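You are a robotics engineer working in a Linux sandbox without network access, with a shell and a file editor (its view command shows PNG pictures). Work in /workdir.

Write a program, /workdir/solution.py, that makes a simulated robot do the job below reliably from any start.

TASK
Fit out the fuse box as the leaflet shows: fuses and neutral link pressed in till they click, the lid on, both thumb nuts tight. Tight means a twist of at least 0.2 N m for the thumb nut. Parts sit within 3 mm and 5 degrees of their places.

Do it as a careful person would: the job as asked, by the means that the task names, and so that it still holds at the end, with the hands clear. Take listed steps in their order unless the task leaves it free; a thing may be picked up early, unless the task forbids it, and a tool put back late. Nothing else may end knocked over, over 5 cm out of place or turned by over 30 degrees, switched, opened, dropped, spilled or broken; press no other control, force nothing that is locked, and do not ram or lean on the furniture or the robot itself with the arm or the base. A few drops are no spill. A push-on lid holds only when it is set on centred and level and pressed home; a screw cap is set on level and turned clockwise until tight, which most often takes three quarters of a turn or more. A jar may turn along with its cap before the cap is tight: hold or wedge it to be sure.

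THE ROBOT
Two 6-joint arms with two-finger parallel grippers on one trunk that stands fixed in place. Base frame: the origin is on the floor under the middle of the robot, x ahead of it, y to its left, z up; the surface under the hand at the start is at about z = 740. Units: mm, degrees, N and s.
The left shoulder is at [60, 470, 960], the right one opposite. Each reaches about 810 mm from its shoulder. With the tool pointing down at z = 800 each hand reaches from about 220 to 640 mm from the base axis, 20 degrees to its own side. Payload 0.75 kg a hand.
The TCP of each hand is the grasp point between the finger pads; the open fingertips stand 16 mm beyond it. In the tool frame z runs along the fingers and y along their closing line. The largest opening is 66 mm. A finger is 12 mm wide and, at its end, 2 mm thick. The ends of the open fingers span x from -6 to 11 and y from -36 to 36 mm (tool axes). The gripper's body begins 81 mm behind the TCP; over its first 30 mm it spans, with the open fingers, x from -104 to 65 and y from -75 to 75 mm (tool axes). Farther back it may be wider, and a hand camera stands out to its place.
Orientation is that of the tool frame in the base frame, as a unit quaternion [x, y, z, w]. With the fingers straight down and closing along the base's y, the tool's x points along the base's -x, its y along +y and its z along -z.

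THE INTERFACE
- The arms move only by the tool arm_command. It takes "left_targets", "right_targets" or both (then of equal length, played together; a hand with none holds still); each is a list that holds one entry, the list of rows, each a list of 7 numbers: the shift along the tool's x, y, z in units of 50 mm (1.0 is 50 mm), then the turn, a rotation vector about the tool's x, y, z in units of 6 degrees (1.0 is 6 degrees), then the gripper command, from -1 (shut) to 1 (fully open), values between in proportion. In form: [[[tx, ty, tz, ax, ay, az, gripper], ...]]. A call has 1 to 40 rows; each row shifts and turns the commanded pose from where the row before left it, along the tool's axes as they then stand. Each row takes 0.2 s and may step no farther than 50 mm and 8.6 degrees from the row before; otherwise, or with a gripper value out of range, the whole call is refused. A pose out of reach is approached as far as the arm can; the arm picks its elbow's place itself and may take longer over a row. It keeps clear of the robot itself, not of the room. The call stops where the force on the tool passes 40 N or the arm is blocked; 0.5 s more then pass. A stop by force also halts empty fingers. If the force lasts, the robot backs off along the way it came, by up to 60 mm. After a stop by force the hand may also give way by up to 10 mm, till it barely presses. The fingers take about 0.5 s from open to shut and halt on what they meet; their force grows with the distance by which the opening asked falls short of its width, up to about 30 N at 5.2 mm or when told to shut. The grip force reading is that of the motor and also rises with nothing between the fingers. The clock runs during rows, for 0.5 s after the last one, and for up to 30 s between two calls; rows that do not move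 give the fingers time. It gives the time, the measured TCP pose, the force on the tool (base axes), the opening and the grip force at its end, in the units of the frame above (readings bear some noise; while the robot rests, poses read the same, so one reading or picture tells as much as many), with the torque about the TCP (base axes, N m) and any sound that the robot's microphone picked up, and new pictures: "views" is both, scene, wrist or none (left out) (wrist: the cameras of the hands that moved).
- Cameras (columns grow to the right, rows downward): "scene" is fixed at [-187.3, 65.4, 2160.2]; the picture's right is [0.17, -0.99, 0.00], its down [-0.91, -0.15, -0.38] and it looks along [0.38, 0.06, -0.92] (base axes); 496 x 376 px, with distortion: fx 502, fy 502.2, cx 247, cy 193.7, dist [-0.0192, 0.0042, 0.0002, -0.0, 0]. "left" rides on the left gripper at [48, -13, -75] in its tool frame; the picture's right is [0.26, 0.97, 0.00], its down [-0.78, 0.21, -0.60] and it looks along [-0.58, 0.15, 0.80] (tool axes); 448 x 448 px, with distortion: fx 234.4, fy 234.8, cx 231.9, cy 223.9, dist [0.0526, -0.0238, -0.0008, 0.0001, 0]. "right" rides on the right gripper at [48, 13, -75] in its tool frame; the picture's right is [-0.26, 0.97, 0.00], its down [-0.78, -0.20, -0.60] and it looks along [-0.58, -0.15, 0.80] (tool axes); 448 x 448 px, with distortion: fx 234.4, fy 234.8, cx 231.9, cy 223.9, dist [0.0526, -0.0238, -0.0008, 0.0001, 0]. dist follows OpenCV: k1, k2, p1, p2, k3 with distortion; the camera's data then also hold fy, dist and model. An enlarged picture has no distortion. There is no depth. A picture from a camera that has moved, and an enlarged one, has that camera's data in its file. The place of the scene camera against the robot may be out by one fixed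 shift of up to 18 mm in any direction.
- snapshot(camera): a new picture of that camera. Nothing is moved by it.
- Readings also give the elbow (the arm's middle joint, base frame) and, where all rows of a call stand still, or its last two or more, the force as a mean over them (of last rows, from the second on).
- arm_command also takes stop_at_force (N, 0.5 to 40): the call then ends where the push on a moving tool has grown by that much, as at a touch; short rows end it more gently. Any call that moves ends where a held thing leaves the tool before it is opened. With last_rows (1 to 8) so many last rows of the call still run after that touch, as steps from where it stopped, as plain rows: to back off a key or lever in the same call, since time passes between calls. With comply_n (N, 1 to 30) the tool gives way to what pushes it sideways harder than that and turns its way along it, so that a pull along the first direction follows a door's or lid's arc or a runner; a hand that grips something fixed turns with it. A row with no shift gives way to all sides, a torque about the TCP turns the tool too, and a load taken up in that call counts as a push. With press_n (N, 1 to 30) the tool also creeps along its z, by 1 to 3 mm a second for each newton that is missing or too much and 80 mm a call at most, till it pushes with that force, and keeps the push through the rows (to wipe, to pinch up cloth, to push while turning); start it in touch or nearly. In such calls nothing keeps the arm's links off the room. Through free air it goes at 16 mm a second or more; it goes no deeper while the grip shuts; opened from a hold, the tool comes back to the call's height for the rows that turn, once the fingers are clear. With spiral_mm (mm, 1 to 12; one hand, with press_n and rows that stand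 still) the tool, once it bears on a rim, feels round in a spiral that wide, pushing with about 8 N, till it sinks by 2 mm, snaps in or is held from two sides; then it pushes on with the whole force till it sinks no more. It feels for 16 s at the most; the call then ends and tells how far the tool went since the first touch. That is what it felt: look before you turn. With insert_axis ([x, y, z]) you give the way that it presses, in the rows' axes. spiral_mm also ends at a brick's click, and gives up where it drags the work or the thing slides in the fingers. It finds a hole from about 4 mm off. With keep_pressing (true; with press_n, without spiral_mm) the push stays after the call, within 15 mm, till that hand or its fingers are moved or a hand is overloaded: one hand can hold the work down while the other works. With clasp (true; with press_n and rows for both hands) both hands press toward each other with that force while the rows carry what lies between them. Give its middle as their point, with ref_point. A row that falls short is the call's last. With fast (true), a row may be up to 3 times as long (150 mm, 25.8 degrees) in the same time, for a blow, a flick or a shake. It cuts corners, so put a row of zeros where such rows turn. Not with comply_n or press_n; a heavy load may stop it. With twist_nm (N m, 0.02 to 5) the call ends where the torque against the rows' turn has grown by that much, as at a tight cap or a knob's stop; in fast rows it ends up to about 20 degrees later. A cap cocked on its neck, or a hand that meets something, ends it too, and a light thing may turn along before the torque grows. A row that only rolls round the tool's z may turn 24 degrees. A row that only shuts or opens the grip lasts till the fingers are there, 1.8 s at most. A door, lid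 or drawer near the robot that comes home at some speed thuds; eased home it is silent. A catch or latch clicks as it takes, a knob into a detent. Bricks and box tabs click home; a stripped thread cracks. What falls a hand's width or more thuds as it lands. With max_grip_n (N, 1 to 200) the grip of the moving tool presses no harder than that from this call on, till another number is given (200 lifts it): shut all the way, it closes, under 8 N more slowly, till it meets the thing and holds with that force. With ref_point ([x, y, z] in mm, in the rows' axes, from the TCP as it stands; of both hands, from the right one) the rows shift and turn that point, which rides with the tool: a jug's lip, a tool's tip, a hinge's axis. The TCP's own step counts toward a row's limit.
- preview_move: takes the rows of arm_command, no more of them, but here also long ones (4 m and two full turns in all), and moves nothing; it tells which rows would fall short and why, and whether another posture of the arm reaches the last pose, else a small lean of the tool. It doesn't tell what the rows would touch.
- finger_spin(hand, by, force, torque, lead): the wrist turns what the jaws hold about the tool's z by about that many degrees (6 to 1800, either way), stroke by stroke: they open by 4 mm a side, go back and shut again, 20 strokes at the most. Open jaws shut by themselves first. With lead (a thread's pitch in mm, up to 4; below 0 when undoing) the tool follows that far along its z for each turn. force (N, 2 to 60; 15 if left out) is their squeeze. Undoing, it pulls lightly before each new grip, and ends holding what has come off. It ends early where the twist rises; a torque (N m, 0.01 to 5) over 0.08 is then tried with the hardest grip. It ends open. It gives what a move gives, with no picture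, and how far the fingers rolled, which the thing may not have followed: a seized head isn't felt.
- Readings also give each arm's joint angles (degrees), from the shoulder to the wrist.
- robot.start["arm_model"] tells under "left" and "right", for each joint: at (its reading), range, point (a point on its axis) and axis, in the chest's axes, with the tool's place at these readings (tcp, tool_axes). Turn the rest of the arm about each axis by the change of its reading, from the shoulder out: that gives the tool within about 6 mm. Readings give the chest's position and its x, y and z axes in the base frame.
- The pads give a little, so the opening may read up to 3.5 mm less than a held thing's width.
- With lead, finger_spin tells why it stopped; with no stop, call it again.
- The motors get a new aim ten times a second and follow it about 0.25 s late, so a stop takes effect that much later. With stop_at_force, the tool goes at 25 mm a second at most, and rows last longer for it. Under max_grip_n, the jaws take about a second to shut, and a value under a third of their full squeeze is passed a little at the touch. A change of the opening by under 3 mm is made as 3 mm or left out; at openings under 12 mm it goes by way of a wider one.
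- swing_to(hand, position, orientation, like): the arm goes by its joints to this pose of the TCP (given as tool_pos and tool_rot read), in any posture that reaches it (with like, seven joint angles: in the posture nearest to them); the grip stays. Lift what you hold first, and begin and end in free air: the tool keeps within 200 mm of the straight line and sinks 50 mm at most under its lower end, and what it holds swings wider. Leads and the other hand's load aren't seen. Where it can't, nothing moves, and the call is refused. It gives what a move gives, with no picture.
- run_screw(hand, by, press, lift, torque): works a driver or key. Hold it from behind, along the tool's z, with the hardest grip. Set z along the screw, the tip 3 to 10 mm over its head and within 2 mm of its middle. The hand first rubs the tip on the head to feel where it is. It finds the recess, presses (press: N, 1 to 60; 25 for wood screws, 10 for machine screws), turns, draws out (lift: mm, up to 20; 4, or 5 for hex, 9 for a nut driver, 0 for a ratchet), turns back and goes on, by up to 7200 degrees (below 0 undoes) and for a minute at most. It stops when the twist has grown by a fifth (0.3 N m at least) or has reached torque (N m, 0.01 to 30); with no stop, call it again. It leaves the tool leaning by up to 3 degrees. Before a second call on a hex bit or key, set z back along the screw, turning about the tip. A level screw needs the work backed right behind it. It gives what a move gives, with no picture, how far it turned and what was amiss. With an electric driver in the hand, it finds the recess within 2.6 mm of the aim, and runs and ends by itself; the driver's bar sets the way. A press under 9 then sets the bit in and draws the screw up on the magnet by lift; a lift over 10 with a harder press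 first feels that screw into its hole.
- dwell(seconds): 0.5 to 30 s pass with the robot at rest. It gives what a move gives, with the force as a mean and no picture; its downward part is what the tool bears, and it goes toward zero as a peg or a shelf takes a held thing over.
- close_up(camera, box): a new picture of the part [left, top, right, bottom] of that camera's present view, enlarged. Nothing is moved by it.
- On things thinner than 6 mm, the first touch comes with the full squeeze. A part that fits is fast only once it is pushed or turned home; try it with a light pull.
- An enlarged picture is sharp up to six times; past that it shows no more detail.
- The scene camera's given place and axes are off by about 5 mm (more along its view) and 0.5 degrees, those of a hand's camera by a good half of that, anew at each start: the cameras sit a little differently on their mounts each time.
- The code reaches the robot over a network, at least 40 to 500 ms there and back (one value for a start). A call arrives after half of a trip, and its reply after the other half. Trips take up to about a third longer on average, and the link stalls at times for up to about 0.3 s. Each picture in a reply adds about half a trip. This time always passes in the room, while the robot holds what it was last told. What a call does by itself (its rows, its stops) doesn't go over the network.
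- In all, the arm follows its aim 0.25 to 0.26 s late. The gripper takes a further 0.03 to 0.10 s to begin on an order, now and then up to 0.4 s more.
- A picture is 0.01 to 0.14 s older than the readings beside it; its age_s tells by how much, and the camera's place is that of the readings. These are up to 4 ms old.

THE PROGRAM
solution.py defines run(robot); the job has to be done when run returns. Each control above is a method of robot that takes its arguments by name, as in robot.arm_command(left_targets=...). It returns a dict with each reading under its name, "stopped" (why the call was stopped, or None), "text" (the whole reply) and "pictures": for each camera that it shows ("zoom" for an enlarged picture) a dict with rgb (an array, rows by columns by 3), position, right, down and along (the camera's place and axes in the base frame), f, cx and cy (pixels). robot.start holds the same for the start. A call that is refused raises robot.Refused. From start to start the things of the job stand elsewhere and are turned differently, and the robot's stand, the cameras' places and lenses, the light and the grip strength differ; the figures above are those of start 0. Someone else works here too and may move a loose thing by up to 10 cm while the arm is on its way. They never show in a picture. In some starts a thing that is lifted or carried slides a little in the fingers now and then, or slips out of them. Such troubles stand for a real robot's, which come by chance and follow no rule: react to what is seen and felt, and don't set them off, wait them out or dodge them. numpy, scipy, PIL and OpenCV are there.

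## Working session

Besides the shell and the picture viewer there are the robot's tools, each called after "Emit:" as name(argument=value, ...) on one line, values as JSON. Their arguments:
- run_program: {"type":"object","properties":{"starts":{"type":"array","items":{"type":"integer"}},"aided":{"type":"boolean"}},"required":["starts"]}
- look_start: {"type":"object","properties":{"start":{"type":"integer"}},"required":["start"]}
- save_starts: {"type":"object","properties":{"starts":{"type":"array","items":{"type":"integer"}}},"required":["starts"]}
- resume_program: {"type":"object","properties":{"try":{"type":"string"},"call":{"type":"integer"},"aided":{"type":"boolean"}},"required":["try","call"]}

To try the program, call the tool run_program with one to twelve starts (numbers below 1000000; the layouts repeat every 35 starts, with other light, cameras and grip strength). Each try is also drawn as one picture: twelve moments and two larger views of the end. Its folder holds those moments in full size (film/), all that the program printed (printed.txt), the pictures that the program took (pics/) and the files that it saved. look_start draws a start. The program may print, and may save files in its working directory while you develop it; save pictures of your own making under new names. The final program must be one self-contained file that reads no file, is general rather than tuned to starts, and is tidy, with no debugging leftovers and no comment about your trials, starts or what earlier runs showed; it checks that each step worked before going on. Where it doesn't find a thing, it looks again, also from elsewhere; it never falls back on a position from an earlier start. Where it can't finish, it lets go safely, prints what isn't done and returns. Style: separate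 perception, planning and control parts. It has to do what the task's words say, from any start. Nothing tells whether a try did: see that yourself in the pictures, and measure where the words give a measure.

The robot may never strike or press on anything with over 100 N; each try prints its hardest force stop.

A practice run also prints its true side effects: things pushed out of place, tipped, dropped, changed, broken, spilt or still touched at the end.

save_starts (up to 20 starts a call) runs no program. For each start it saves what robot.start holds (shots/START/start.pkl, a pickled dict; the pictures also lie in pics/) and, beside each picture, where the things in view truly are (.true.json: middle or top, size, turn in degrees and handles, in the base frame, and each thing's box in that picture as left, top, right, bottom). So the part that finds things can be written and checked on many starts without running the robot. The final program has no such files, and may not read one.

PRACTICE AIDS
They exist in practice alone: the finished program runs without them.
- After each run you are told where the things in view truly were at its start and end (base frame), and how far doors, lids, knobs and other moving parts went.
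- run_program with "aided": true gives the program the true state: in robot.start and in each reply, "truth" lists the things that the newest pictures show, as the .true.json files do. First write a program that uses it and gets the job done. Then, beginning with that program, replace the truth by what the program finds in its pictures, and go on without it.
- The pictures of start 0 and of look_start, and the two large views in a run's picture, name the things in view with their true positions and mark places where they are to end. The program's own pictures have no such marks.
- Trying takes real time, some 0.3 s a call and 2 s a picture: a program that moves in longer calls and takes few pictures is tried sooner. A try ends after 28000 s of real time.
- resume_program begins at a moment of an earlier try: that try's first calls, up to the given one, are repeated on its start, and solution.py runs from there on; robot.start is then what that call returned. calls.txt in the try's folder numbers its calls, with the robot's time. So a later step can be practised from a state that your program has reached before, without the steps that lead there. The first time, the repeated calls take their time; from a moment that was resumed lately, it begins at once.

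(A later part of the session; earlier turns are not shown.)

```bash
cd /workdir; wc -l src/*; cat src/55_planner.py
```

```text
   177 src/10_geometry.py
   132 src/20_shapes.py
   181 src/25_kinds.py
   259 src/30_vision.py
   175 src/35_plan_view.py
    79 src/40_kinematics.py
   311 src/50_world.py
   338 src/55_planner.py
   127 src/60_drive.py
   122 src/65_hand.py
   570 src/70_job.py
  2471 total


# =====================================================================================
# Planning: which hand takes a thing by which grip, where it puts it, and by what path.
# =====================================================================================

SIDES = ("left", "right")
DOWN = np.diag([-1.0, 1.0, -1.0])
MARGINS = np.array([1, 3, 6, 10, 16])
FINGER_COSTS, BODY_COSTS = np.array([np.inf, 5, 1.5, 0.3, 0, 0]), np.array([np.inf, np.inf, 12, 3, 1, 0])
MOVE_COST = 8.0


class Gripper:
    """The room that a gripper takes, in the tool's frame."""

    SECTIONS = ((16, -3, 10, 0, 2), (-25, -16, 18, 3, 18.5), (-43, -25, 29, 5, 25), (-75, -25, 27, 6, 26))
    BRACKET = ((-25, -83), (-40, -83), (-104, -92), (-116, -113), (-74, -135), (14, -131), (14, -98))
    BODY = [block(21, 75, (-99, -74), FINGER), block((20, 64), 26, (-96, -68), FINGER),
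            Solid([(x, y, z) for x, z in BRACKET for y in (-26, 26)], FINGER), block(38, 38, (-245, -130), FINGER)]

    def __init__(self):
        finger = self.fingers(0)
        self.finger = np.vstack([finger[0].skin(5), finger[1].skin(10), finger[2].skin(14)])
        body = np.vstack([solid.skin(16 if solid.points[:, 2].min() < -140 else 10) for solid in self.BODY])
        self.body = body[np.min([solid.distance(body) for solid in self.BODY], axis=0) > -1]

    def fingers(self, gap):
        return [Solid([(x, s * (gap / 2 + y), z) for z, x0, x1, y0, y1 in pair for x in (x0, x1) for y in (y0, y1)], FINGER)
                for s in (1, -1) for pair in zip(self.SECTIONS, self.SECTIONS[1:])]

    def finger_points(self, gap):
        one = self.finger + (0, gap / 2, 0)
        return np.vstack([one, one * (1, -1, 1)])

    def points(self, gap):
        return np.vstack([self.finger_points(gap), self.body])

    def solids(self, gap):
        return self.fingers(gap) + self.BODY


GRIPPER = Gripper()


class Terrain:
    """The heights over the table of (solids, pose) pairs, widened by each of the margins, and such pairs
    aloft, which may also be passed beneath. A tight terrain, for when no roomy way is left, lets fingers
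    graze things and joints go nearer to their ends."""

    CORNER, SIZE = np.array([-200.0, -1000.0]), np.array([1200, 2000])

    def __init__(self, bodies, aloft=(), tight=False):
        self.heights, self.aloft, self.tight = np.zeros(self.SIZE, np.int16), aloft, tight
        for solids, T in bodies:
            for solid in solids:
                self.draw(solid, shift(*-self.CORNER, -TABLE_Z) @ T)
        layers = [self.heights]
        for more in np.diff(MARGINS, prepend=0):
            layers.append(cv2.dilate(layers[-1], disc(more)) + np.int16(more))
        if tight:
            layers[1] = np.maximum(self.heights - 2, 0)
        self.layers = np.stack(layers[1:], axis=-1).reshape(-1, len(MARGINS))

    def draw(self, solid, T):
        corners = apply(T, solid.points)
        cells = np.clip(corners[:, :2].round().astype(np.int32), 0, self.SIZE - 1).astype(np.int32)
        low, high = cells.min(axis=0), cells.max(axis=0) + 1
        mask = cv2.fillConvexPoly(np.zeros(high - low, np.uint8), cv2.convexHull((cells - low)[:, ::-1].copy()), 1)
        x, y = np.ogrid[low[0]:high[0], low[1]:high[1]]
        top = np.full(mask.shape, corners[:, 2].max())
        for a, b, c, d in solid.planes @ inv(T):
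            if c > 0.3:
                top = np.minimum(top, -(a * x + b * y + d) / c)
        window = self.heights[low[0]:high[0], low[1]:high[1]]
        window[:] = np.maximum(window, np.round(top) * mask)

    def level(self, poses, points):
        """For each pose, how many of the margins all of its points keep."""
        poses = np.reshape(poses, (-1, 4, 4))
        mapped = (shift(*-self.CORNER, -TABLE_Z) @ poses).astype(np.float32)
        columns, levels = np.c_[points, np.ones(len(points))].T.astype(np.float32), np.zeros(len(poses), int)
        for first in range(0, len(poses), 500):
            x, y, z = (mapped[first:first + 500, k] @ columns for k in range(3))
            cells = (np.clip(x + 0.5, 0, self.SIZE[0] - 1).astype(np.int32) * self.SIZE[1]
                     + np.clip(y + 0.5, 0, self.SIZE[1] - 1).astype(np.int32))
            levels[first:first + 500] = (self.layers[cells] <= z[..., None]).all(axis=1).sum(axis=1)
        for (solids, T), k in itertools.product(self.aloft, np.flatnonzero(levels)):
            local = apply(inv(T) @ poses[k], points)
            levels[k] = min(levels[k], np.sum(min(solid.distance(local).min() for solid in solids) > 2 * MARGINS))
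        return levels

    def room(self, outline):
        """How far each cell is from the table's outline and from anything that stands on it."""
        table = cv2.fillConvexPoly(np.zeros(self.SIZE, np.uint8), (outline - self.CORNER)[:, ::-1].astype(np.int32), 1)
        return cv2.distanceTransform(table * (self.heights == 0), cv2.DIST_L2, 5)


def strain(q, slack=0.0):
    """The cost of postures: it grows toward the ends of the joints' ranges and is infinite close to them."""
    values = np.stack([q[..., 1], -q[..., 1], -q[..., 2], q[..., 2], np.abs(q[..., 3]), -q[..., 4], q[..., 4],
                       np.abs(q[..., 5])], axis=-1)
    easy, hard, limit = np.array([(50, 64, 66.5), (70, 95, 95), (-62, -33, -30), (150, 168, 168), (70, 150, 150),
                                  (-32, -14, -12), (105, 120, 120), (125, 163, 163)]).T
    share = np.maximum((values - easy) / (hard - easy), 0)
    return np.where(np.all(values <= limit + slack, axis=-1), 4 * np.square(share).sum(axis=-1), np.inf)


class Move:
    """A hand carries a thing by a grip to a target pose: its seat, a place on the table, or one in the air,
    where the other hand takes it over by the grip onward."""

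    def __init__(self, cost, side, grip, target, final=False, onward=None):
        self.cost, self.side, self.grip, self.target, self.final, self.onward = cost, side, grip, target, final, onward


class Planner:
    def __init__(self, world, arms):
        self.world, self.arms = world, arms
        shoulders = [arm.shoulder for arm in arms.values()]
        stand = [block((-200, 118), 142, (-220, -115), FINGER), lathe(0, 0, ((-115, 122), (-50, 122), (60, 100)), FINGER)]
        trunk = [block((-200, 118), 470, (-220, -115), FINGER)]
        self.stands = [(stand, pose(shoulder)) for shoulder in shoulders] + [(trunk, pose(sum(shoulders) / 2))]

    def terrain(self, but=(), more=(), aloft=(), tight=False):
        return Terrain([(shape.solids, T) for shape, T in self.world.bodies(but)] + self.stands + list(more), aloft, tight)

    def tool_costs(self, side, tools, gaps, terrain, rise=40.0):
        """The cost of standing at tool poses, and of rising from them, with the fingers open by gaps."""
        arm = self.arms[side]
        costs = strain(arm.inverse(tools), 1.2 * terrain.tight)
        costs[~np.isfinite(arm.inverse(shift(z=rise * (1 - terrain.tight / 4)) @ tools)[:, 2])] = np.inf
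        alive = np.isfinite(costs)
        costs[alive] += BODY_COSTS[terrain.level(tools[alive], GRIPPER.body)]
        for gap in np.unique(gaps):
            alive = np.isfinite(costs) & (gaps == gap)
            costs[alive] += FINGER_COSTS[terrain.level(tools[alive], GRIPPER.finger_points(gap))]
        return costs

    def hold_costs(self, side, poses, grips, terrain, fitting=False):
        """The cost of holding a thing at each pose (rows) by each grip (columns)."""
        tools = np.asarray(poses)[:, None] @ np.array([grip.pose for grip in grips])
        lean = np.degrees(np.arccos(np.clip(-tools[..., 2, 2], -1, 1)))
        own = np.array([grip.cost if grip.fits or not fitting else np.inf for grip in grips])
        costs = np.where((np.abs(tools[..., 2, 1]) < 0.2) & (lean < 63), own + (1 + fitting) * (lean / 33) ** 2, np.inf)
        gaps = np.array([grip.to_leave if fitting else grip.to_take for grip in grips])
        alive = np.isfinite(costs)
        costs[alive] += self.tool_costs(side, tools[alive], np.broadcast_to(gaps, alive.shape)[alive], terrain)
        return costs

    def fit_costs(self, side, seat, goals, grips, terrain):
        """Like hold_costs, for leading a thing into a seat by the best of its ways in."""
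        costs = self.hold_costs(side, goals, grips, terrain, True)
        if not seat.half:
            return costs
        slanted = [self.hold_costs(side, np.array(goals) @ seat.way_in(lead, 0)[4], grips, terrain, True) + cost
                   for lead, cost in seat.LEAD_COSTS.items()]
        return (costs + np.min(slanted, axis=0)) / 2

    def approaches(self, side, thing, grips, terrain):
        """The cost of picking a thing up by each grip, and the tool's pose for it in the thing's frame.
        If need be, a small thing on the table is approached askew."""
        middle = apply(thing.pose, thing.shape.centre)
        skews = np.array((0, -14, 14) if thing.parent is None and thing.shape.radius < 60 else (0,))
        poses = np.array([shift(*middle) @ turn(z=skew) @ shift(*-middle) @ thing.pose for skew in skews])
        costs = self.hold_costs(side, poses, grips, terrain) + 0.8 * np.abs(skews)[:, None]
        costs += [5 * sum(np.allclose(grip.pose[:3, 2:], other.pose[:3, 2:], atol=0.1) for other in thing.failed_grips)
                  for grip in grips]
        return costs.min(axis=0), inv(thing.pose) @ poses[costs.argmin(axis=0)] @ np.array([grip.pose for grip in grips])

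    def approach(self, side, thing, grip):
        """The tool's pose in a thing's frame for picking it up by a grip."""
        for tight in (False, True):
            (cost,), (T,) = self.approaches(side, thing, [grip], self.terrain([thing], tight=tight))
            if np.isfinite(cost):
                break
        return T

    def spare_places(self, kind, rests, terrain, count=24):
        """Poses on free parts of the table, as near as may be to where both hands reach, and their costs."""
        spots = np.array(list(itertools.product(range(220, 620, 10), range(-400, 640, 10))))
        room = terrain.room(self.world.table)
        lies = [turn(z=yaw) @ pose(-apply(rest, kind.shape.centre) * (1, 1, 0)) @ rest
                for rest, headings in rests if headings for yaw in range(0, 360, 30)]
        spare = []
        for lie in lies:
            cells = (spots - terrain.CORNER)[:, None] + 5 * np.unique(np.round(apply(lie, kind.hull)[:, :2] / 5), axis=0)
            spare.append(room[tuple(cells.astype(int).transpose(2, 0, 1))].min(axis=1))
        costs = np.where(np.array(spare) > 15, 35 / np.maximum(spare, 1), np.inf)
        order = costs.min(axis=0) + np.abs(spots[:, 1]) / 100 + np.abs(spots[:, 0] - 300) / 150
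        poses, pose_costs = [], []
        for _ in range(count):
            best = np.argmin(order)
            if np.isfinite(order[best]):
                order[np.linalg.norm(spots - spots[best], axis=1) < 42] = np.inf
                for k in np.flatnonzero(np.isfinite(costs[:, best])):
                    poses.append(shift(*spots[best], TABLE_Z) @ lies[k])
                    pose_costs.append(costs[k, best])
        return np.reshape(poses, (-1, 4, 4)), np.array(pose_costs)

    def resting_place(self, side, thing, grip):
        """A pose on the table at which a held thing can be left, or None."""
        terrain = self.terrain([thing])
        places, costs = self.spare_places(thing.kind, thing.kind.lies(thing.fallen), terrain)
        costs = costs + self.hold_costs(side, places, [grip], terrain)[:, 0] + 10 * (places[:, 2, 2] < 0.99)
        return places[costs.argmin()] if np.isfinite(costs).any() else None

    def next_move(self, thing, seat, terrain, held=None, later=None):
        """The first move of the cheapest way to bring a thing to its seat, or None. held is the (side, grip)
        by which it is held already; later is the terrain at the time of the last move, if that differs."""
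        grips = thing.kind.grips
        goals = [self.world.box.pose @ seat.pose @ twin for twin in thing.kind.twins]

        def taking(ground):
            if held:
                return {side: np.array([0 if (side, grip) == held else np.inf for grip in grips]) for side in SIDES}
            return {side: self.approaches(side, thing, grips, ground)[0] for side in SIDES}

        later = later or terrain
        fits = {side: self.fit_costs(side, seat, goals, grips, later) for side in SIDES}
        moves = self.cheapest(taking(later), fits, grips, goals, final=True)
        if not (moves and moves[0].cost < 2 * MOVE_COST):
            moves += (self.handover if thing.kind is PARTITION else self.relay)(thing, taking(terrain), fits, later)
        return min(moves, key=lambda move: move.cost, default=None)

    @staticmethod
    def cheapest(takes, leaves, grips, targets, final=False):
        """The best move of each hand that has one, the cheapest first."""
        moves = []
        for side in SIDES:
            total = takes[side] + leaves[side] + MOVE_COST
            if total.size and np.isfinite(total.min()):
                target, grip = np.unravel_index(total.argmin(), total.shape)
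                moves.append(Move(total.min(), side, grips[grip], targets[target], final))
        return sorted(moves, key=lambda move: move.cost)

    def relay(self, thing, takes, fits, terrain):
        """Moves to a place on the table from which the seat is reached in a few more. A thing that has fallen
        may also be left nearly upright, to right itself."""
        kind = thing.kind
        places, place_costs = self.spare_places(kind, kind.lies(thing.fallen), terrain)
        if not len(places):
            return []
        holds = {side: self.hold_costs(side, places, kind.grips, terrain) for side in SIDES}
        targets, ends, sets = places, np.arange(len(places)), holds
        if thing.fallen:
            upright = np.flatnonzero(places[:, 2, 2] > 0.99)
            tipped = [kind.grounded(turn(x=tip)) for tip in (-20, 20)]
            tipped = np.concatenate([places[upright] @ T for T in tipped])
            targets, ends = np.concatenate([places, tipped]), np.r_[ends, upright, upright]
            sets = {side: np.vstack([holds[side], self.hold_costs(side, tipped, kind.grips, terrain) + 4]) for side in SIDES}
        onward = {side: fits[side].min(axis=0) for side in SIDES}
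        for _ in range(3):
            to_go = place_costs + MOVE_COST + np.min([(holds[side] + onward[side]).min(axis=1) for side in SIDES], axis=0)
            leaves = {side: sets[side] + to_go[ends, None] for side in SIDES}
            onward = {side: np.minimum(onward[side], leaves[side].min(axis=0)) for side in SIDES}
        return self.cheapest(takes, leaves, kind.grips, targets)

    def handover(self, thing, takes, fits, terrain):
        """Moves to a place in the air, where the other hand takes the thing over."""
        kind = thing.kind
        places = np.array([shift(x, y, TABLE_Z + 150) @ turn(z=yaw) @ turn(y=pitch) for x in (260, 330) for y in (-50, 0, 50)
                           for yaw in range(0, 360, 30) for pitch in (-20, -10, 0, 10, 20)])
        holds = {side: self.hold_costs(side, places, kind.grips, terrain) for side in SIDES}
        ways = np.array([grip.pose[:3, 2] for grip in kind.grips])
        moves = []
        for giver, taker in (SIDES, SIDES[::-1]):
            ends = takes[giver][:, None] + fits[taker].min(axis=0) + np.where(ways @ ways.T < 0.35, 0, np.inf)
            pairs = np.argwhere(np.isfinite(ends))
            between_ends = holds[giver][:, pairs[:, 0]] + holds[taker][:, pairs[:, 1]]
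            totals = ends[tuple(pairs.T)] + between_ends.min(axis=0) + 2 * MOVE_COST
            for k in np.argsort(totals)[:np.isfinite(totals).sum()]:
                first, second = (kind.grips[index] for index in pairs[k])
                if self.hands_apart(first, second):
                    moves.append(Move(totals[k], giver, first, places[between_ends[:, k].argmin()], onward=second))
                    break
        return moves

    @staticmethod
    def hands_apart(first, second):
        for one, other in ((first, second), (second, first)):
            T = inv(other.pose) @ one.pose
            body, fingers = apply(T, GRIPPER.body), apply(T, GRIPPER.finger_points(one.to_take))
            if any(solid.distance(body).min() < 18 for solid in GRIPPER.BODY):
                return False
            if any(solid.distance(fingers).min() < 9 for solid in GRIPPER.solids(other.to_take)):
                return False
        return True

    def viewpoints(self, side, mount, point, distance, terrain, way=-EZ):
        """Tool poses from which the hand's camera, looking about a given way, has a point above the fingers in
        its picture; the best first."""
        away = unit((point - self.arms[side].shoulder) * (1, 1, 0))
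        sight = unit(mount[:3, 2] + 0.8 * EZ)
        tools, costs = [], []
        for outward, yaw, raised in itertools.product((0, 20, 40, 60), range(0, 360, 30), (0, 15, 30)):
            R = rot(outward * np.cross(away, EZ)) @ rot(yaw * EZ) @ DOWN @ rot(raised * EY)
            tools.append(pose(point - R @ (mount[:3, 3] + distance * sight), R))
            costs.append((angle(R @ sight, way) / 20) ** 2 + (angle(R[:, 2], way) / 40) ** 2)
        tools = np.array(tools)
        costs = np.array(costs) + self.tool_costs(side, tools, np.full(len(tools), 66), terrain, 0)
        costs[terrain.level(tools, GRIPPER.points(66)) < len(MARGINS)] = np.inf
        return tools[np.argsort(costs)[:np.isfinite(costs).sum()]]

    def raised(self, side, q, rise):
        """The posture with the tool higher by rise, and drawn toward the shoulder if need be."""
        arm = self.arms[side]
        T = arm.forward(q)
        inward = unit((arm.shoulder - T[:3, 3]) * (1, 1, 0))
        for pull in range(0, 200, 10) if rise > 0 else ():
            higher = arm.inverse(pose(pull * inward + rise * EZ) @ T)
            if higher[2] > min(q[2], 35) and higher[4] > 8 and np.abs(higher - q)[[3, 5]].max() < 70:
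                return np.clip(higher, arm.range[:, 0] + 5, arm.range[:, 1] - 5)
        return q

    def path(self, side, first, last, points, terrain):
        """Postures, a row apart, that lead points on the tool clear of the terrain."""
        arm = self.arms[side]
        lowest = [apply(arm.forward(q), points)[:, 2].min() - TABLE_Z for q in (first, last)]
        needed = terrain.level(arm.forward(np.array([first, last])), points).min()
        best = (-1, None)
        far = np.linalg.norm((arm.forward(first) - arm.forward(last))[:2, 3]) > 60
        for height in (0, 60, 100, 130, 170, 220, 300)[2 * int(far):]:
            corners = [first, self.raised(side, first, height - lowest[0]), self.raised(side, last, height - lowest[1]), last]
            fine = np.vstack([np.linspace(a, b, 2 + int(4 * np.abs(b - a).max())) for a, b in zip(corners, corners[1:])])
            tools = arm.forward(fine)
            turns = Rotation.from_matrix(tools[:, :3, :3])
            rows = np.cumsum(np.r_[0, np.maximum(np.linalg.norm(np.diff(tools[:, :3, 3], axis=0), axis=1) / 36,
                                                 (turns[1:] * turns[:-1].inv()).magnitude() / RAD / 6.8)])
            checked = np.unique(np.searchsorted(rows, np.arange(0, rows[-1], 0.3)))
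            level = terrain.level(tools[checked], points).min(initial=needed)
            if level > best[0]:
                steps = np.r_[0.35, 0.7, np.ones(max(int(np.ceil(rows[-1])) - 2, 0)), 0.65, 0.3]
                marks = np.cumsum(steps) / steps.sum() * rows[-1]
                best = (level, np.array([np.interp(marks, rows, joint) for joint in fine.T]).T)
            if level >= needed:
                break
        return best[1]
```

```bash
cd /workdir; cat src/25_kinds.py; cat src/40_kinematics.py
```

```text
# =====================================================================================
# The kinds of things: how they lie, how they are found and held, and where they belong.
# =====================================================================================

TIP = np.array([3.5, 0.0, 16.0])


class Grip:
    """The tool's pose in a thing's frame and the width between the fingers. Only a grip that fits may
    be used to put the thing into the box."""

    def __init__(self, T, width, cost, fits):
        self.pose, self.width, self.cost, self.fits = T, width, cost, fits
        self.to_take, self.to_leave = min(width + 14, 66), min(max(width + 7, 14), 66)


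def pinch(axis, width, tips, leans, way_in=-EZ, cost=0.0, fits=True, tip=TIP, lift=0.0):
    """Grips that close along an axis with the fingertips at given points, leaning about that axis.
    A share of lift raises the leaning ones, whose corners reach lower."""
    grips = []
    for point, lean, sign in itertools.product(tips, leans, SIGNS):
        z = rot(lean * axis) @ way_in
        R = np.c_[np.cross(sign * axis, z), sign * axis, z]
        grips.append(Grip(pose(point - R @ tip + lift * abs(np.sin(lean * RAD)) * EZ, R), width, cost, fits))
    return grips


class Kind:
    """mark is a patch to look for: its colour's name, its middle, its radius and how far off it may seem.
    rests are turns that leave the thing lying on a table, each with the headings to be told apart; in those
    of falls it lies only after a fall. twins are the headings at which it is the same again; after a flip
    it only looks much the same. Its weight is in N. guise is the shape to search for, if that is another."""

    def __init__(self, name, shape, mark, rests, grips=(), twins=(0, 180), falls=(), flips=(), weight=0.0, guise=None):
        self.name, self.shape, self.grips, self.flips, self.weight = name, shape, grips, flips, weight
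        self.guise = guise or shape
        self.colour, self.mark, self.mark_radius, self.slack = mark
        self.twins = [turn(z=a) for a in twins]
        self.hull = Solid(shape.points, GREY).skin(shape.radius / 6)
        self.rests, self.falls = ([(self.grounded(T), headings) for T, headings in lies] for lies in (rests, falls))

    def lies(self, fallen):
        return self.rests + self.falls * fallen

    def grounded(self, T):
        """The pose raised or lowered till the thing just touches the plane z = 0."""
        return shift(z=-apply(T, self.shape.points)[:, 2].min()) @ T

    def settled(self, T):
        """The pose on the table that a thing falls into from T."""
        ups = [(rest @ twin)[2, :3] for rest, _ in self.lies(True) for twin in self.twins]
        up = T[:3, :3] @ max(ups, key=lambda up: up @ T[2, :3])
        return shift(z=TABLE_Z) @ self.grounded(nudge(T, np.r_[0, 0, 0, unit(np.cross(up, EZ)) * angle(up, EZ)]))


UPRIGHT, ON_SIDE, ON_END, UPSIDE_DOWN = turn(), turn(x=90), turn(y=90), turn(x=180)
HALF_ROUND, ALL_ROUND, FACING = range(0, 180, 12), range(0, 360, 12), range(-30, 31, 5)
LEANS = (-50, -40, -30, -20, -10, 0, 10, 20, 30, 40, 50)


def sideways(width, height, ahead, up):
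    """Grips from foot to top on a thing that lies on its side. At the farthest lean the fingertips go
    ahead of its middle and up from it by so much."""
    return [grip for s in SIGNS for lean in (*LEANS, -45, 45) for grip in
            pinch(EZ, width, [(-s * ahead * lean / 50, -s * up * abs(lean) / 50, height)], [lean], s * EY, 1.0, False)]


def endways(width, y, z, leans, cost):
    """Grips on the two ends of a thing, beside its blades. At a lean of 90 they come straight at its side."""
    return [grip for s in SIGNS for grip in pinch(-s * EX, width, [(0, s * y, z)], leans, cost=cost, fits=False)]


def grommet_kind(name, half):
    return Kind(name, grommet_shape(half), ("black", (0, 0, 13), 12, 12), [(UPRIGHT, HALF_ROUND)],
                pinch(EY, 17.9, [(0, 0, 13)], LEANS) + pinch(EY, 17.9, [(0, 0, 18)], (*LEANS, -35, 35), cost=1.5)
                + pinch(EY, 17.9, [(-7, 0, 17), (7, 0, 17)], (-42, -36, 36, 42), cost=4.0)
                + pinch(EX, 2 * half, [(0, 0, 12)], LEANS[1::2], cost=3.0, fits=False)
                + pinch(EX, 2 * half, [(0, 0, 13)], (-90, -50, -45, 45, 50, 90), cost=3.0, fits=False)
                + sideways(25.5, 12.75, 0, 0), falls=[(ON_SIDE, HALF_ROUND), (ON_END, HALF_ROUND)])


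def cover_kind(name, colour):
    return Kind(name + " cover", cover_shape(colour), (name, (0, 0, 12), 35, 24), [(UPRIGHT, range(0, 180, 5))],
                pinch(EX, 43.4, [(0, 0, 12)], LEANS, lift=4) + pinch(EY, 11.4, [(0, 0, 12)], LEANS, lift=4)
                + pinch(EY, 11.4, [(-14, 0, 12), (14, 0, 12)], LEANS, cost=2.0, lift=4)
                + pinch(EX, 43.4, [(0, 0, 15)], (-104, -70, -63, 63, 70, 104), cost=2.0, fits=False),
                falls=[(turn(x=104.4), range(0, 360, 5))])


BOX = Kind("fuse box", box_shape(), ("brown", (0, 0, 30), 55, 40), [(UPRIGHT, FACING)])
LEAFLET = Kind("leaflet", leaflet_shape(), ("pale", (40, 0, 80), 70, 130), [(UPRIGHT, FACING)])
RACK = Kind("rack", rack_shape(), ("brown", (0, 0, 35), 35, 25), [(UPRIGHT, FACING)], guise=rack_shape(RACK_SLOTS))
WIDE_GROMMET, NARROW_GROMMET = grommet_kind("wide grommet", 27), grommet_kind("narrow grommet", 19)
FUSE = Kind("fuse", fuse_shape(), ("pale", (0, 0, 20), 16, 12),
            [(UPRIGHT, HALF_ROUND), (ON_SIDE, ALL_ROUND), (UPSIDE_DOWN, ())],
            pinch(EY, 28.2, [(0, 0, 23)], LEANS) + pinch(EY, 28.2, [(0, 0, 28)], LEANS, cost=1.0) + sideways(39.6, 20, 7, 5)
            + endways(55.8, 5.5, 28.5, (40, 45, 50), 0.0) + endways(55.8, 8, 24, [70], 3.0)
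            + endways(55.8, 8, 13, [110], 3.0) + endways(55.8, 7, 8, (120, 130, 140), 3.0),
            flips=[shift(z=40) @ UPSIDE_DOWN])
LINK = Kind("neutral link", link_shape(), ("blue", (0, 0, 22), 16, 9), [(UPRIGHT, HALF_ROUND), (ON_SIDE, ALL_ROUND)],
            pinch(EY, 13.6, [(0, 0, 31)], LEANS, lift=4) + pinch(EX, 43.6, [(0, 0, 35)], (*LEANS, -45, 45), cost=0.5)
            + sideways(47.4, 24, -8, 0) + endways(43.6, 0, 36, (60, 75, 90), 1.0)
            + endways(54.4, 6, 6.5, (120, 130, 140), 4.0) + pinch(EY, 21.6, [(0, 0, 14)], (160, 180, 200), fits=False),
            falls=[(UPSIDE_DOWN, HALF_ROUND)])
PARTITION = Kind("partition", partition_shape(), ("brown", (0, 0, 33), 25, 12),
                 [(UPRIGHT, HALF_ROUND)], pinch(EY, 3, [(0, 0, 53)], LEANS, lift=3)
                 + pinch(EY, 3, [(-15, 0, 53), (15, 0, 53)], LEANS, cost=1.0, lift=3)
                 + pinch(EY, 3, [(-28, 0, 51), (28, 0, 51)], (*LEANS, -60, 60), cost=2.0, fits=False),
                 falls=[(ON_SIDE, HALF_ROUND)])
GREEN_COVER, YELLOW_COVER = cover_kind("green", GREEN), cover_kind("yellow", YELLOW)
LID = Kind("lid", lid_shape(), ("yellow", (-51, 0, LID_HEIGHT), 8, 10), [(UPRIGHT, range(0, 360, 5))],
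           pinch(EX, 15, [(0, 0, 61)], LEANS[1:-1]), twins=[0], weight=3.0)
NUT_WIDTH = 27.0
NUT = Kind("thumb nut", nut_shape(), ("red", (0, 0, 14), 9, 4), [(UPRIGHT, [0])],
           [grip for axis in (rot(a * EZ) @ EY for a in range(0, 180, 30))
            for grip in pinch(axis, NUT_WIDTH, [(0, 0, 5)], [0], tip=TIP * EZ)
            + pinch(axis, NUT_WIDTH, [(0, 0, 10)], (-45, -30, -15, 15, 30, 45), cost=1.0, fits=False)
            + pinch(axis, NUT_WIDTH, [(0, 0, 12)], (-135, 135, 180), cost=1.0, fits=False)]
           + pinch(EX, NUT_WIDTH, [(0, 0, 12)], (-105, -90, -75, -60, 60, 75, 90, 105), cost=1.0, fits=False)
           + sideways(20, 10, 0, 0), range(0, 360, 30),
           [(turn(x=57), range(0, 360, 20)), (ON_SIDE, range(0, 360, 20)), (UPSIDE_DOWN, [0])])


class Seat:
    """A place in the box for one thing. entry is how high above it the thing first has to fit. half is half
    the length of what goes in, where that fits closely from end to end."""

    LEAD_COSTS = {-8.0: 0.0, 8.0: 0.0, -5.0: 6.0, 5.0: 6.0}

    def __init__(self, name, kind, T, entry, presses=(12, 24, 31), half=0.0, clicks=False):
        self.name, self.kind, self.pose, self.entry, self.presses = name, kind, T, entry, presses
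        self.half, self.clicks = half, clicks

    def receives(self, T, aim):
        """Whether a thing at a pose from the seat's is inside the mouth with both ends, as it was aimed to be."""
        reach = self.half or min(self.kind.shape.high[0], 48)
        ends = np.array([(-reach, 0, 0), (reach, 0, 0)])
        offsets = apply(T, ends) - ends
        return np.abs(offsets[:, :2]).max() < 3.2 and offsets[:, 2].max() < max(aim[2, 3] + 4, self.entry - 9)

    @staticmethod
    def holds(T, share=1.0):
        """Whether a thing at a pose from the seat's is within a share of the tolerance. It can't be too low."""
        miss = between(np.eye(4), T)
        miss[2] = max(miss[2], 0)
        return np.linalg.norm(miss[:3]) < 3 * share and np.linalg.norm(miss[3:]) < 5 * share

    def way_in(self, lead, sway):
        """Poses, from the seat's, that lead the thing into the mouth. A close fit goes in by the corner at one
        end, which is then drawn up against its side of the mouth; lead is that end and how far it dips.
        A loose fit sways on its way down."""
        end, dip = np.sign(lead), abs(lead)
        if not self.half:
            phases, heights = np.linspace(0, 4 * np.pi, 17), np.linspace(5, -9, 17)
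            return [shift(end * sway * np.sin(phase), 0.5 * sway * np.sin(phase / 2), self.entry + height)
                    for phase, height in zip(phases, heights)][::1 if sway else 4]
        slant, beyond = np.degrees(np.arcsin(dip / 2 / self.half)), 2 + 0.5 * sway
        keys = ((0, -3, 5, 1), (4, -3, 1.5 - dip, 1), (8, beyond, 1 - dip, 1), (10, beyond, 1 - dip, 1),
                (14, beyond, -3 - dip, 0.5), (18, 0, -15, 0))
        rows, *columns = np.transpose(keys)
        return [shift(end * (self.half + x), 0, self.entry + z) @ turn(y=end * slant * share) @ shift(-end * self.half)
                for x, z, share in np.transpose([np.interp(np.arange(19), rows, column) for column in columns])]


ACROSS, FIRMLY = turn(z=90), (26, 32, 37, 42)
LID_SEAT = Seat("lid", LID, shift(z=WALL_TOP), 12.5)
STEPS = (
    [Seat("far left grommet", NARROW_GROMMET, shift(93.05, 30, 10) @ ACROSS, 26, FIRMLY, half=14),
     Seat("far right grommet", NARROW_GROMMET, shift(93.05, -34, 10) @ ACROSS, 26, FIRMLY, half=14),
     Seat("near grommet", WIDE_GROMMET, shift(-93.05, 0, 10) @ ACROSS, 26, FIRMLY, half=22)],
    [*(Seat(f"fuse L{k + 1}", FUSE, shift(0, y, 15.2), 27.5, FIRMLY, clicks=True) for k, y in enumerate(WAYS[:3])),
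     Seat("neutral link", LINK, shift(0, WAYS[3], 15.2), 27.5, FIRMLY, clicks=True)],
    [Seat(f"partition {k + 1}", PARTITION, shift(0, y, 6), 22, half=44) for k, y in enumerate(sorted(GUIDES))],
    [Seat("green cover", GREEN_COVER, shift(58, 0, 29.9) @ ACROSS, 13.2),
     Seat("yellow cover", YELLOW_COVER, shift(-58, 0, 29.9) @ ACROSS, 13.2)],
    [LID_SEAT],
    [Seat(name + " thumb nut", NUT, shift(x, y, WALL_TOP + LID_HEIGHT), STUD_TOP - WALL_TOP - LID_HEIGHT)
     for name, (x, y) in zip(("far", "near"), POSTS)],
)


# =====================================================================================
# Kinematics of one arm, as its motors read it. All functions take stacks of postures.
# =====================================================================================

REAL_JOINTS = [0, 1, 3, 4, 5, 6]


def about(axis, degrees):
    """Stack of rotations about the y (1) or z (2) axis."""
    c, s = np.cos(degrees * RAD), np.sin(degrees * RAD)
    R = np.zeros(np.shape(degrees) + (3, 3))
    i, j = (axis + 1) % 3, (axis + 2) % 3
    R[..., axis, axis], R[..., i, i], R[..., j, j], R[..., j, i], R[..., i, j] = 1, c, c, s, -s
    return R


class Kinematics:
    def __init__(self, start, side):
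        model = start["arm_model"][side]
        points = np.array(model["point"])
        self.range = np.array(model["range"])[REAL_JOINTS]
        self.sense = np.sign(model["axis"][0][2])
        self.shoulder = points[1] + start["chest position"]
        upper = points[3] - points[1]
        self.upper = np.linalg.norm(upper)
        self.crank = np.degrees(np.arctan2(60, 300))
        self.fore = np.linalg.norm(points[5] - points[3])
        self.hand = np.linalg.norm(np.array(model["tcp"]) - points[5])

    def chain(self, q):
        """The elbow, the wrist, the tool's pose and the six joint axes."""
        q = np.asarray(q, float)
        base = about(2, self.sense * q[..., 0])
        fore = base @ about(1, q[..., 1] + q[..., 2])
        rolled = fore @ about(2, self.sense * q[..., 3])
        R = rolled @ about(1, q[..., 4]) @ about(2, self.sense * q[..., 5])
        elbow = self.shoulder + self.upper * (base @ about(1, q[..., 1] + self.crank))[..., 2]
        wrist = elbow + self.fore * fore[..., 2]
        T = np.zeros(q.shape[:-1] + (4, 4))
        T[..., :3, :3], T[..., :3, 3], T[..., 3, 3] = R, wrist + self.hand * R[..., 2], 1
        axes = np.stack([self.sense * base[..., 2], base[..., 1], base[..., 1],
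                         self.sense * fore[..., 2], rolled[..., 1], self.sense * R[..., 2]], axis=-2)
        return elbow, wrist, T, axes

    def forward(self, q):
        return self.chain(q)[2]

    def jacobian(self, q):
        """The tool's nudge for a degree of each joint."""
        elbow, wrist, T, axes = self.chain(q)
        points = np.array([self.shoulder, self.shoulder, elbow, wrist, wrist, wrist])
        return np.vstack([np.cross(axes, T[:3, 3] - points).T * RAD, axes.T])

    def weight(self, q):
        """Roughly the torque of the arm's own weight on each joint, in N m."""
        elbow, wrist, T, axes = self.chain(q)
        masses = ((0.3 * self.shoulder + 0.7 * elbow, 0.8, 1), ((elbow + wrist) / 2, 0.75, 2),
                  (apply(T, (-10, 0, -110)), 0.9, 5))
        points = np.array([self.shoulder, self.shoulder, elbow, wrist, wrist, wrist])
        return sum(np.cross(axes, place - points)[:, 2] * -0.00981 * mass * (np.arange(6) <= last)
                   for place, mass, last in masses)

    def inverse(self, T):
        """Joint angles with the elbow up and the wrist bent down; NaN where the pose is out of reach."""
        R = T[..., :3, :3]
        x, y, z = np.moveaxis(T[..., :3, 3] - self.hand * R[..., 2] - self.shoulder, -1, 0)
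        distance = np.sqrt(x * x + y * y + z * z)
        with np.errstate(invalid="ignore"):
            bend = np.arccos((distance ** 2 - self.upper ** 2 - self.fore ** 2) / (2 * self.upper * self.fore))
        lean = (np.arctan2(np.hypot(x, y), z)
                - np.arctan2(self.fore * np.sin(bend), self.upper + self.fore * np.cos(bend))) / RAD
        swing, slope = np.arctan2(y, x) / RAD, lean + bend / RAD
        W = np.swapaxes(about(2, swing) @ about(1, slope), -1, -2) @ R
        return np.stack([self.sense * swing, lean - self.crank, bend / RAD + self.crank,
                         self.sense * np.arctan2(W[..., 1, 2], W[..., 0, 2]) / RAD,
                         np.arccos(np.clip(W[..., 2, 2], -1, 1)) / RAD,
                         self.sense * np.arctan2(W[..., 2, 1], -W[..., 2, 0]) / RAD], axis=-1)
```

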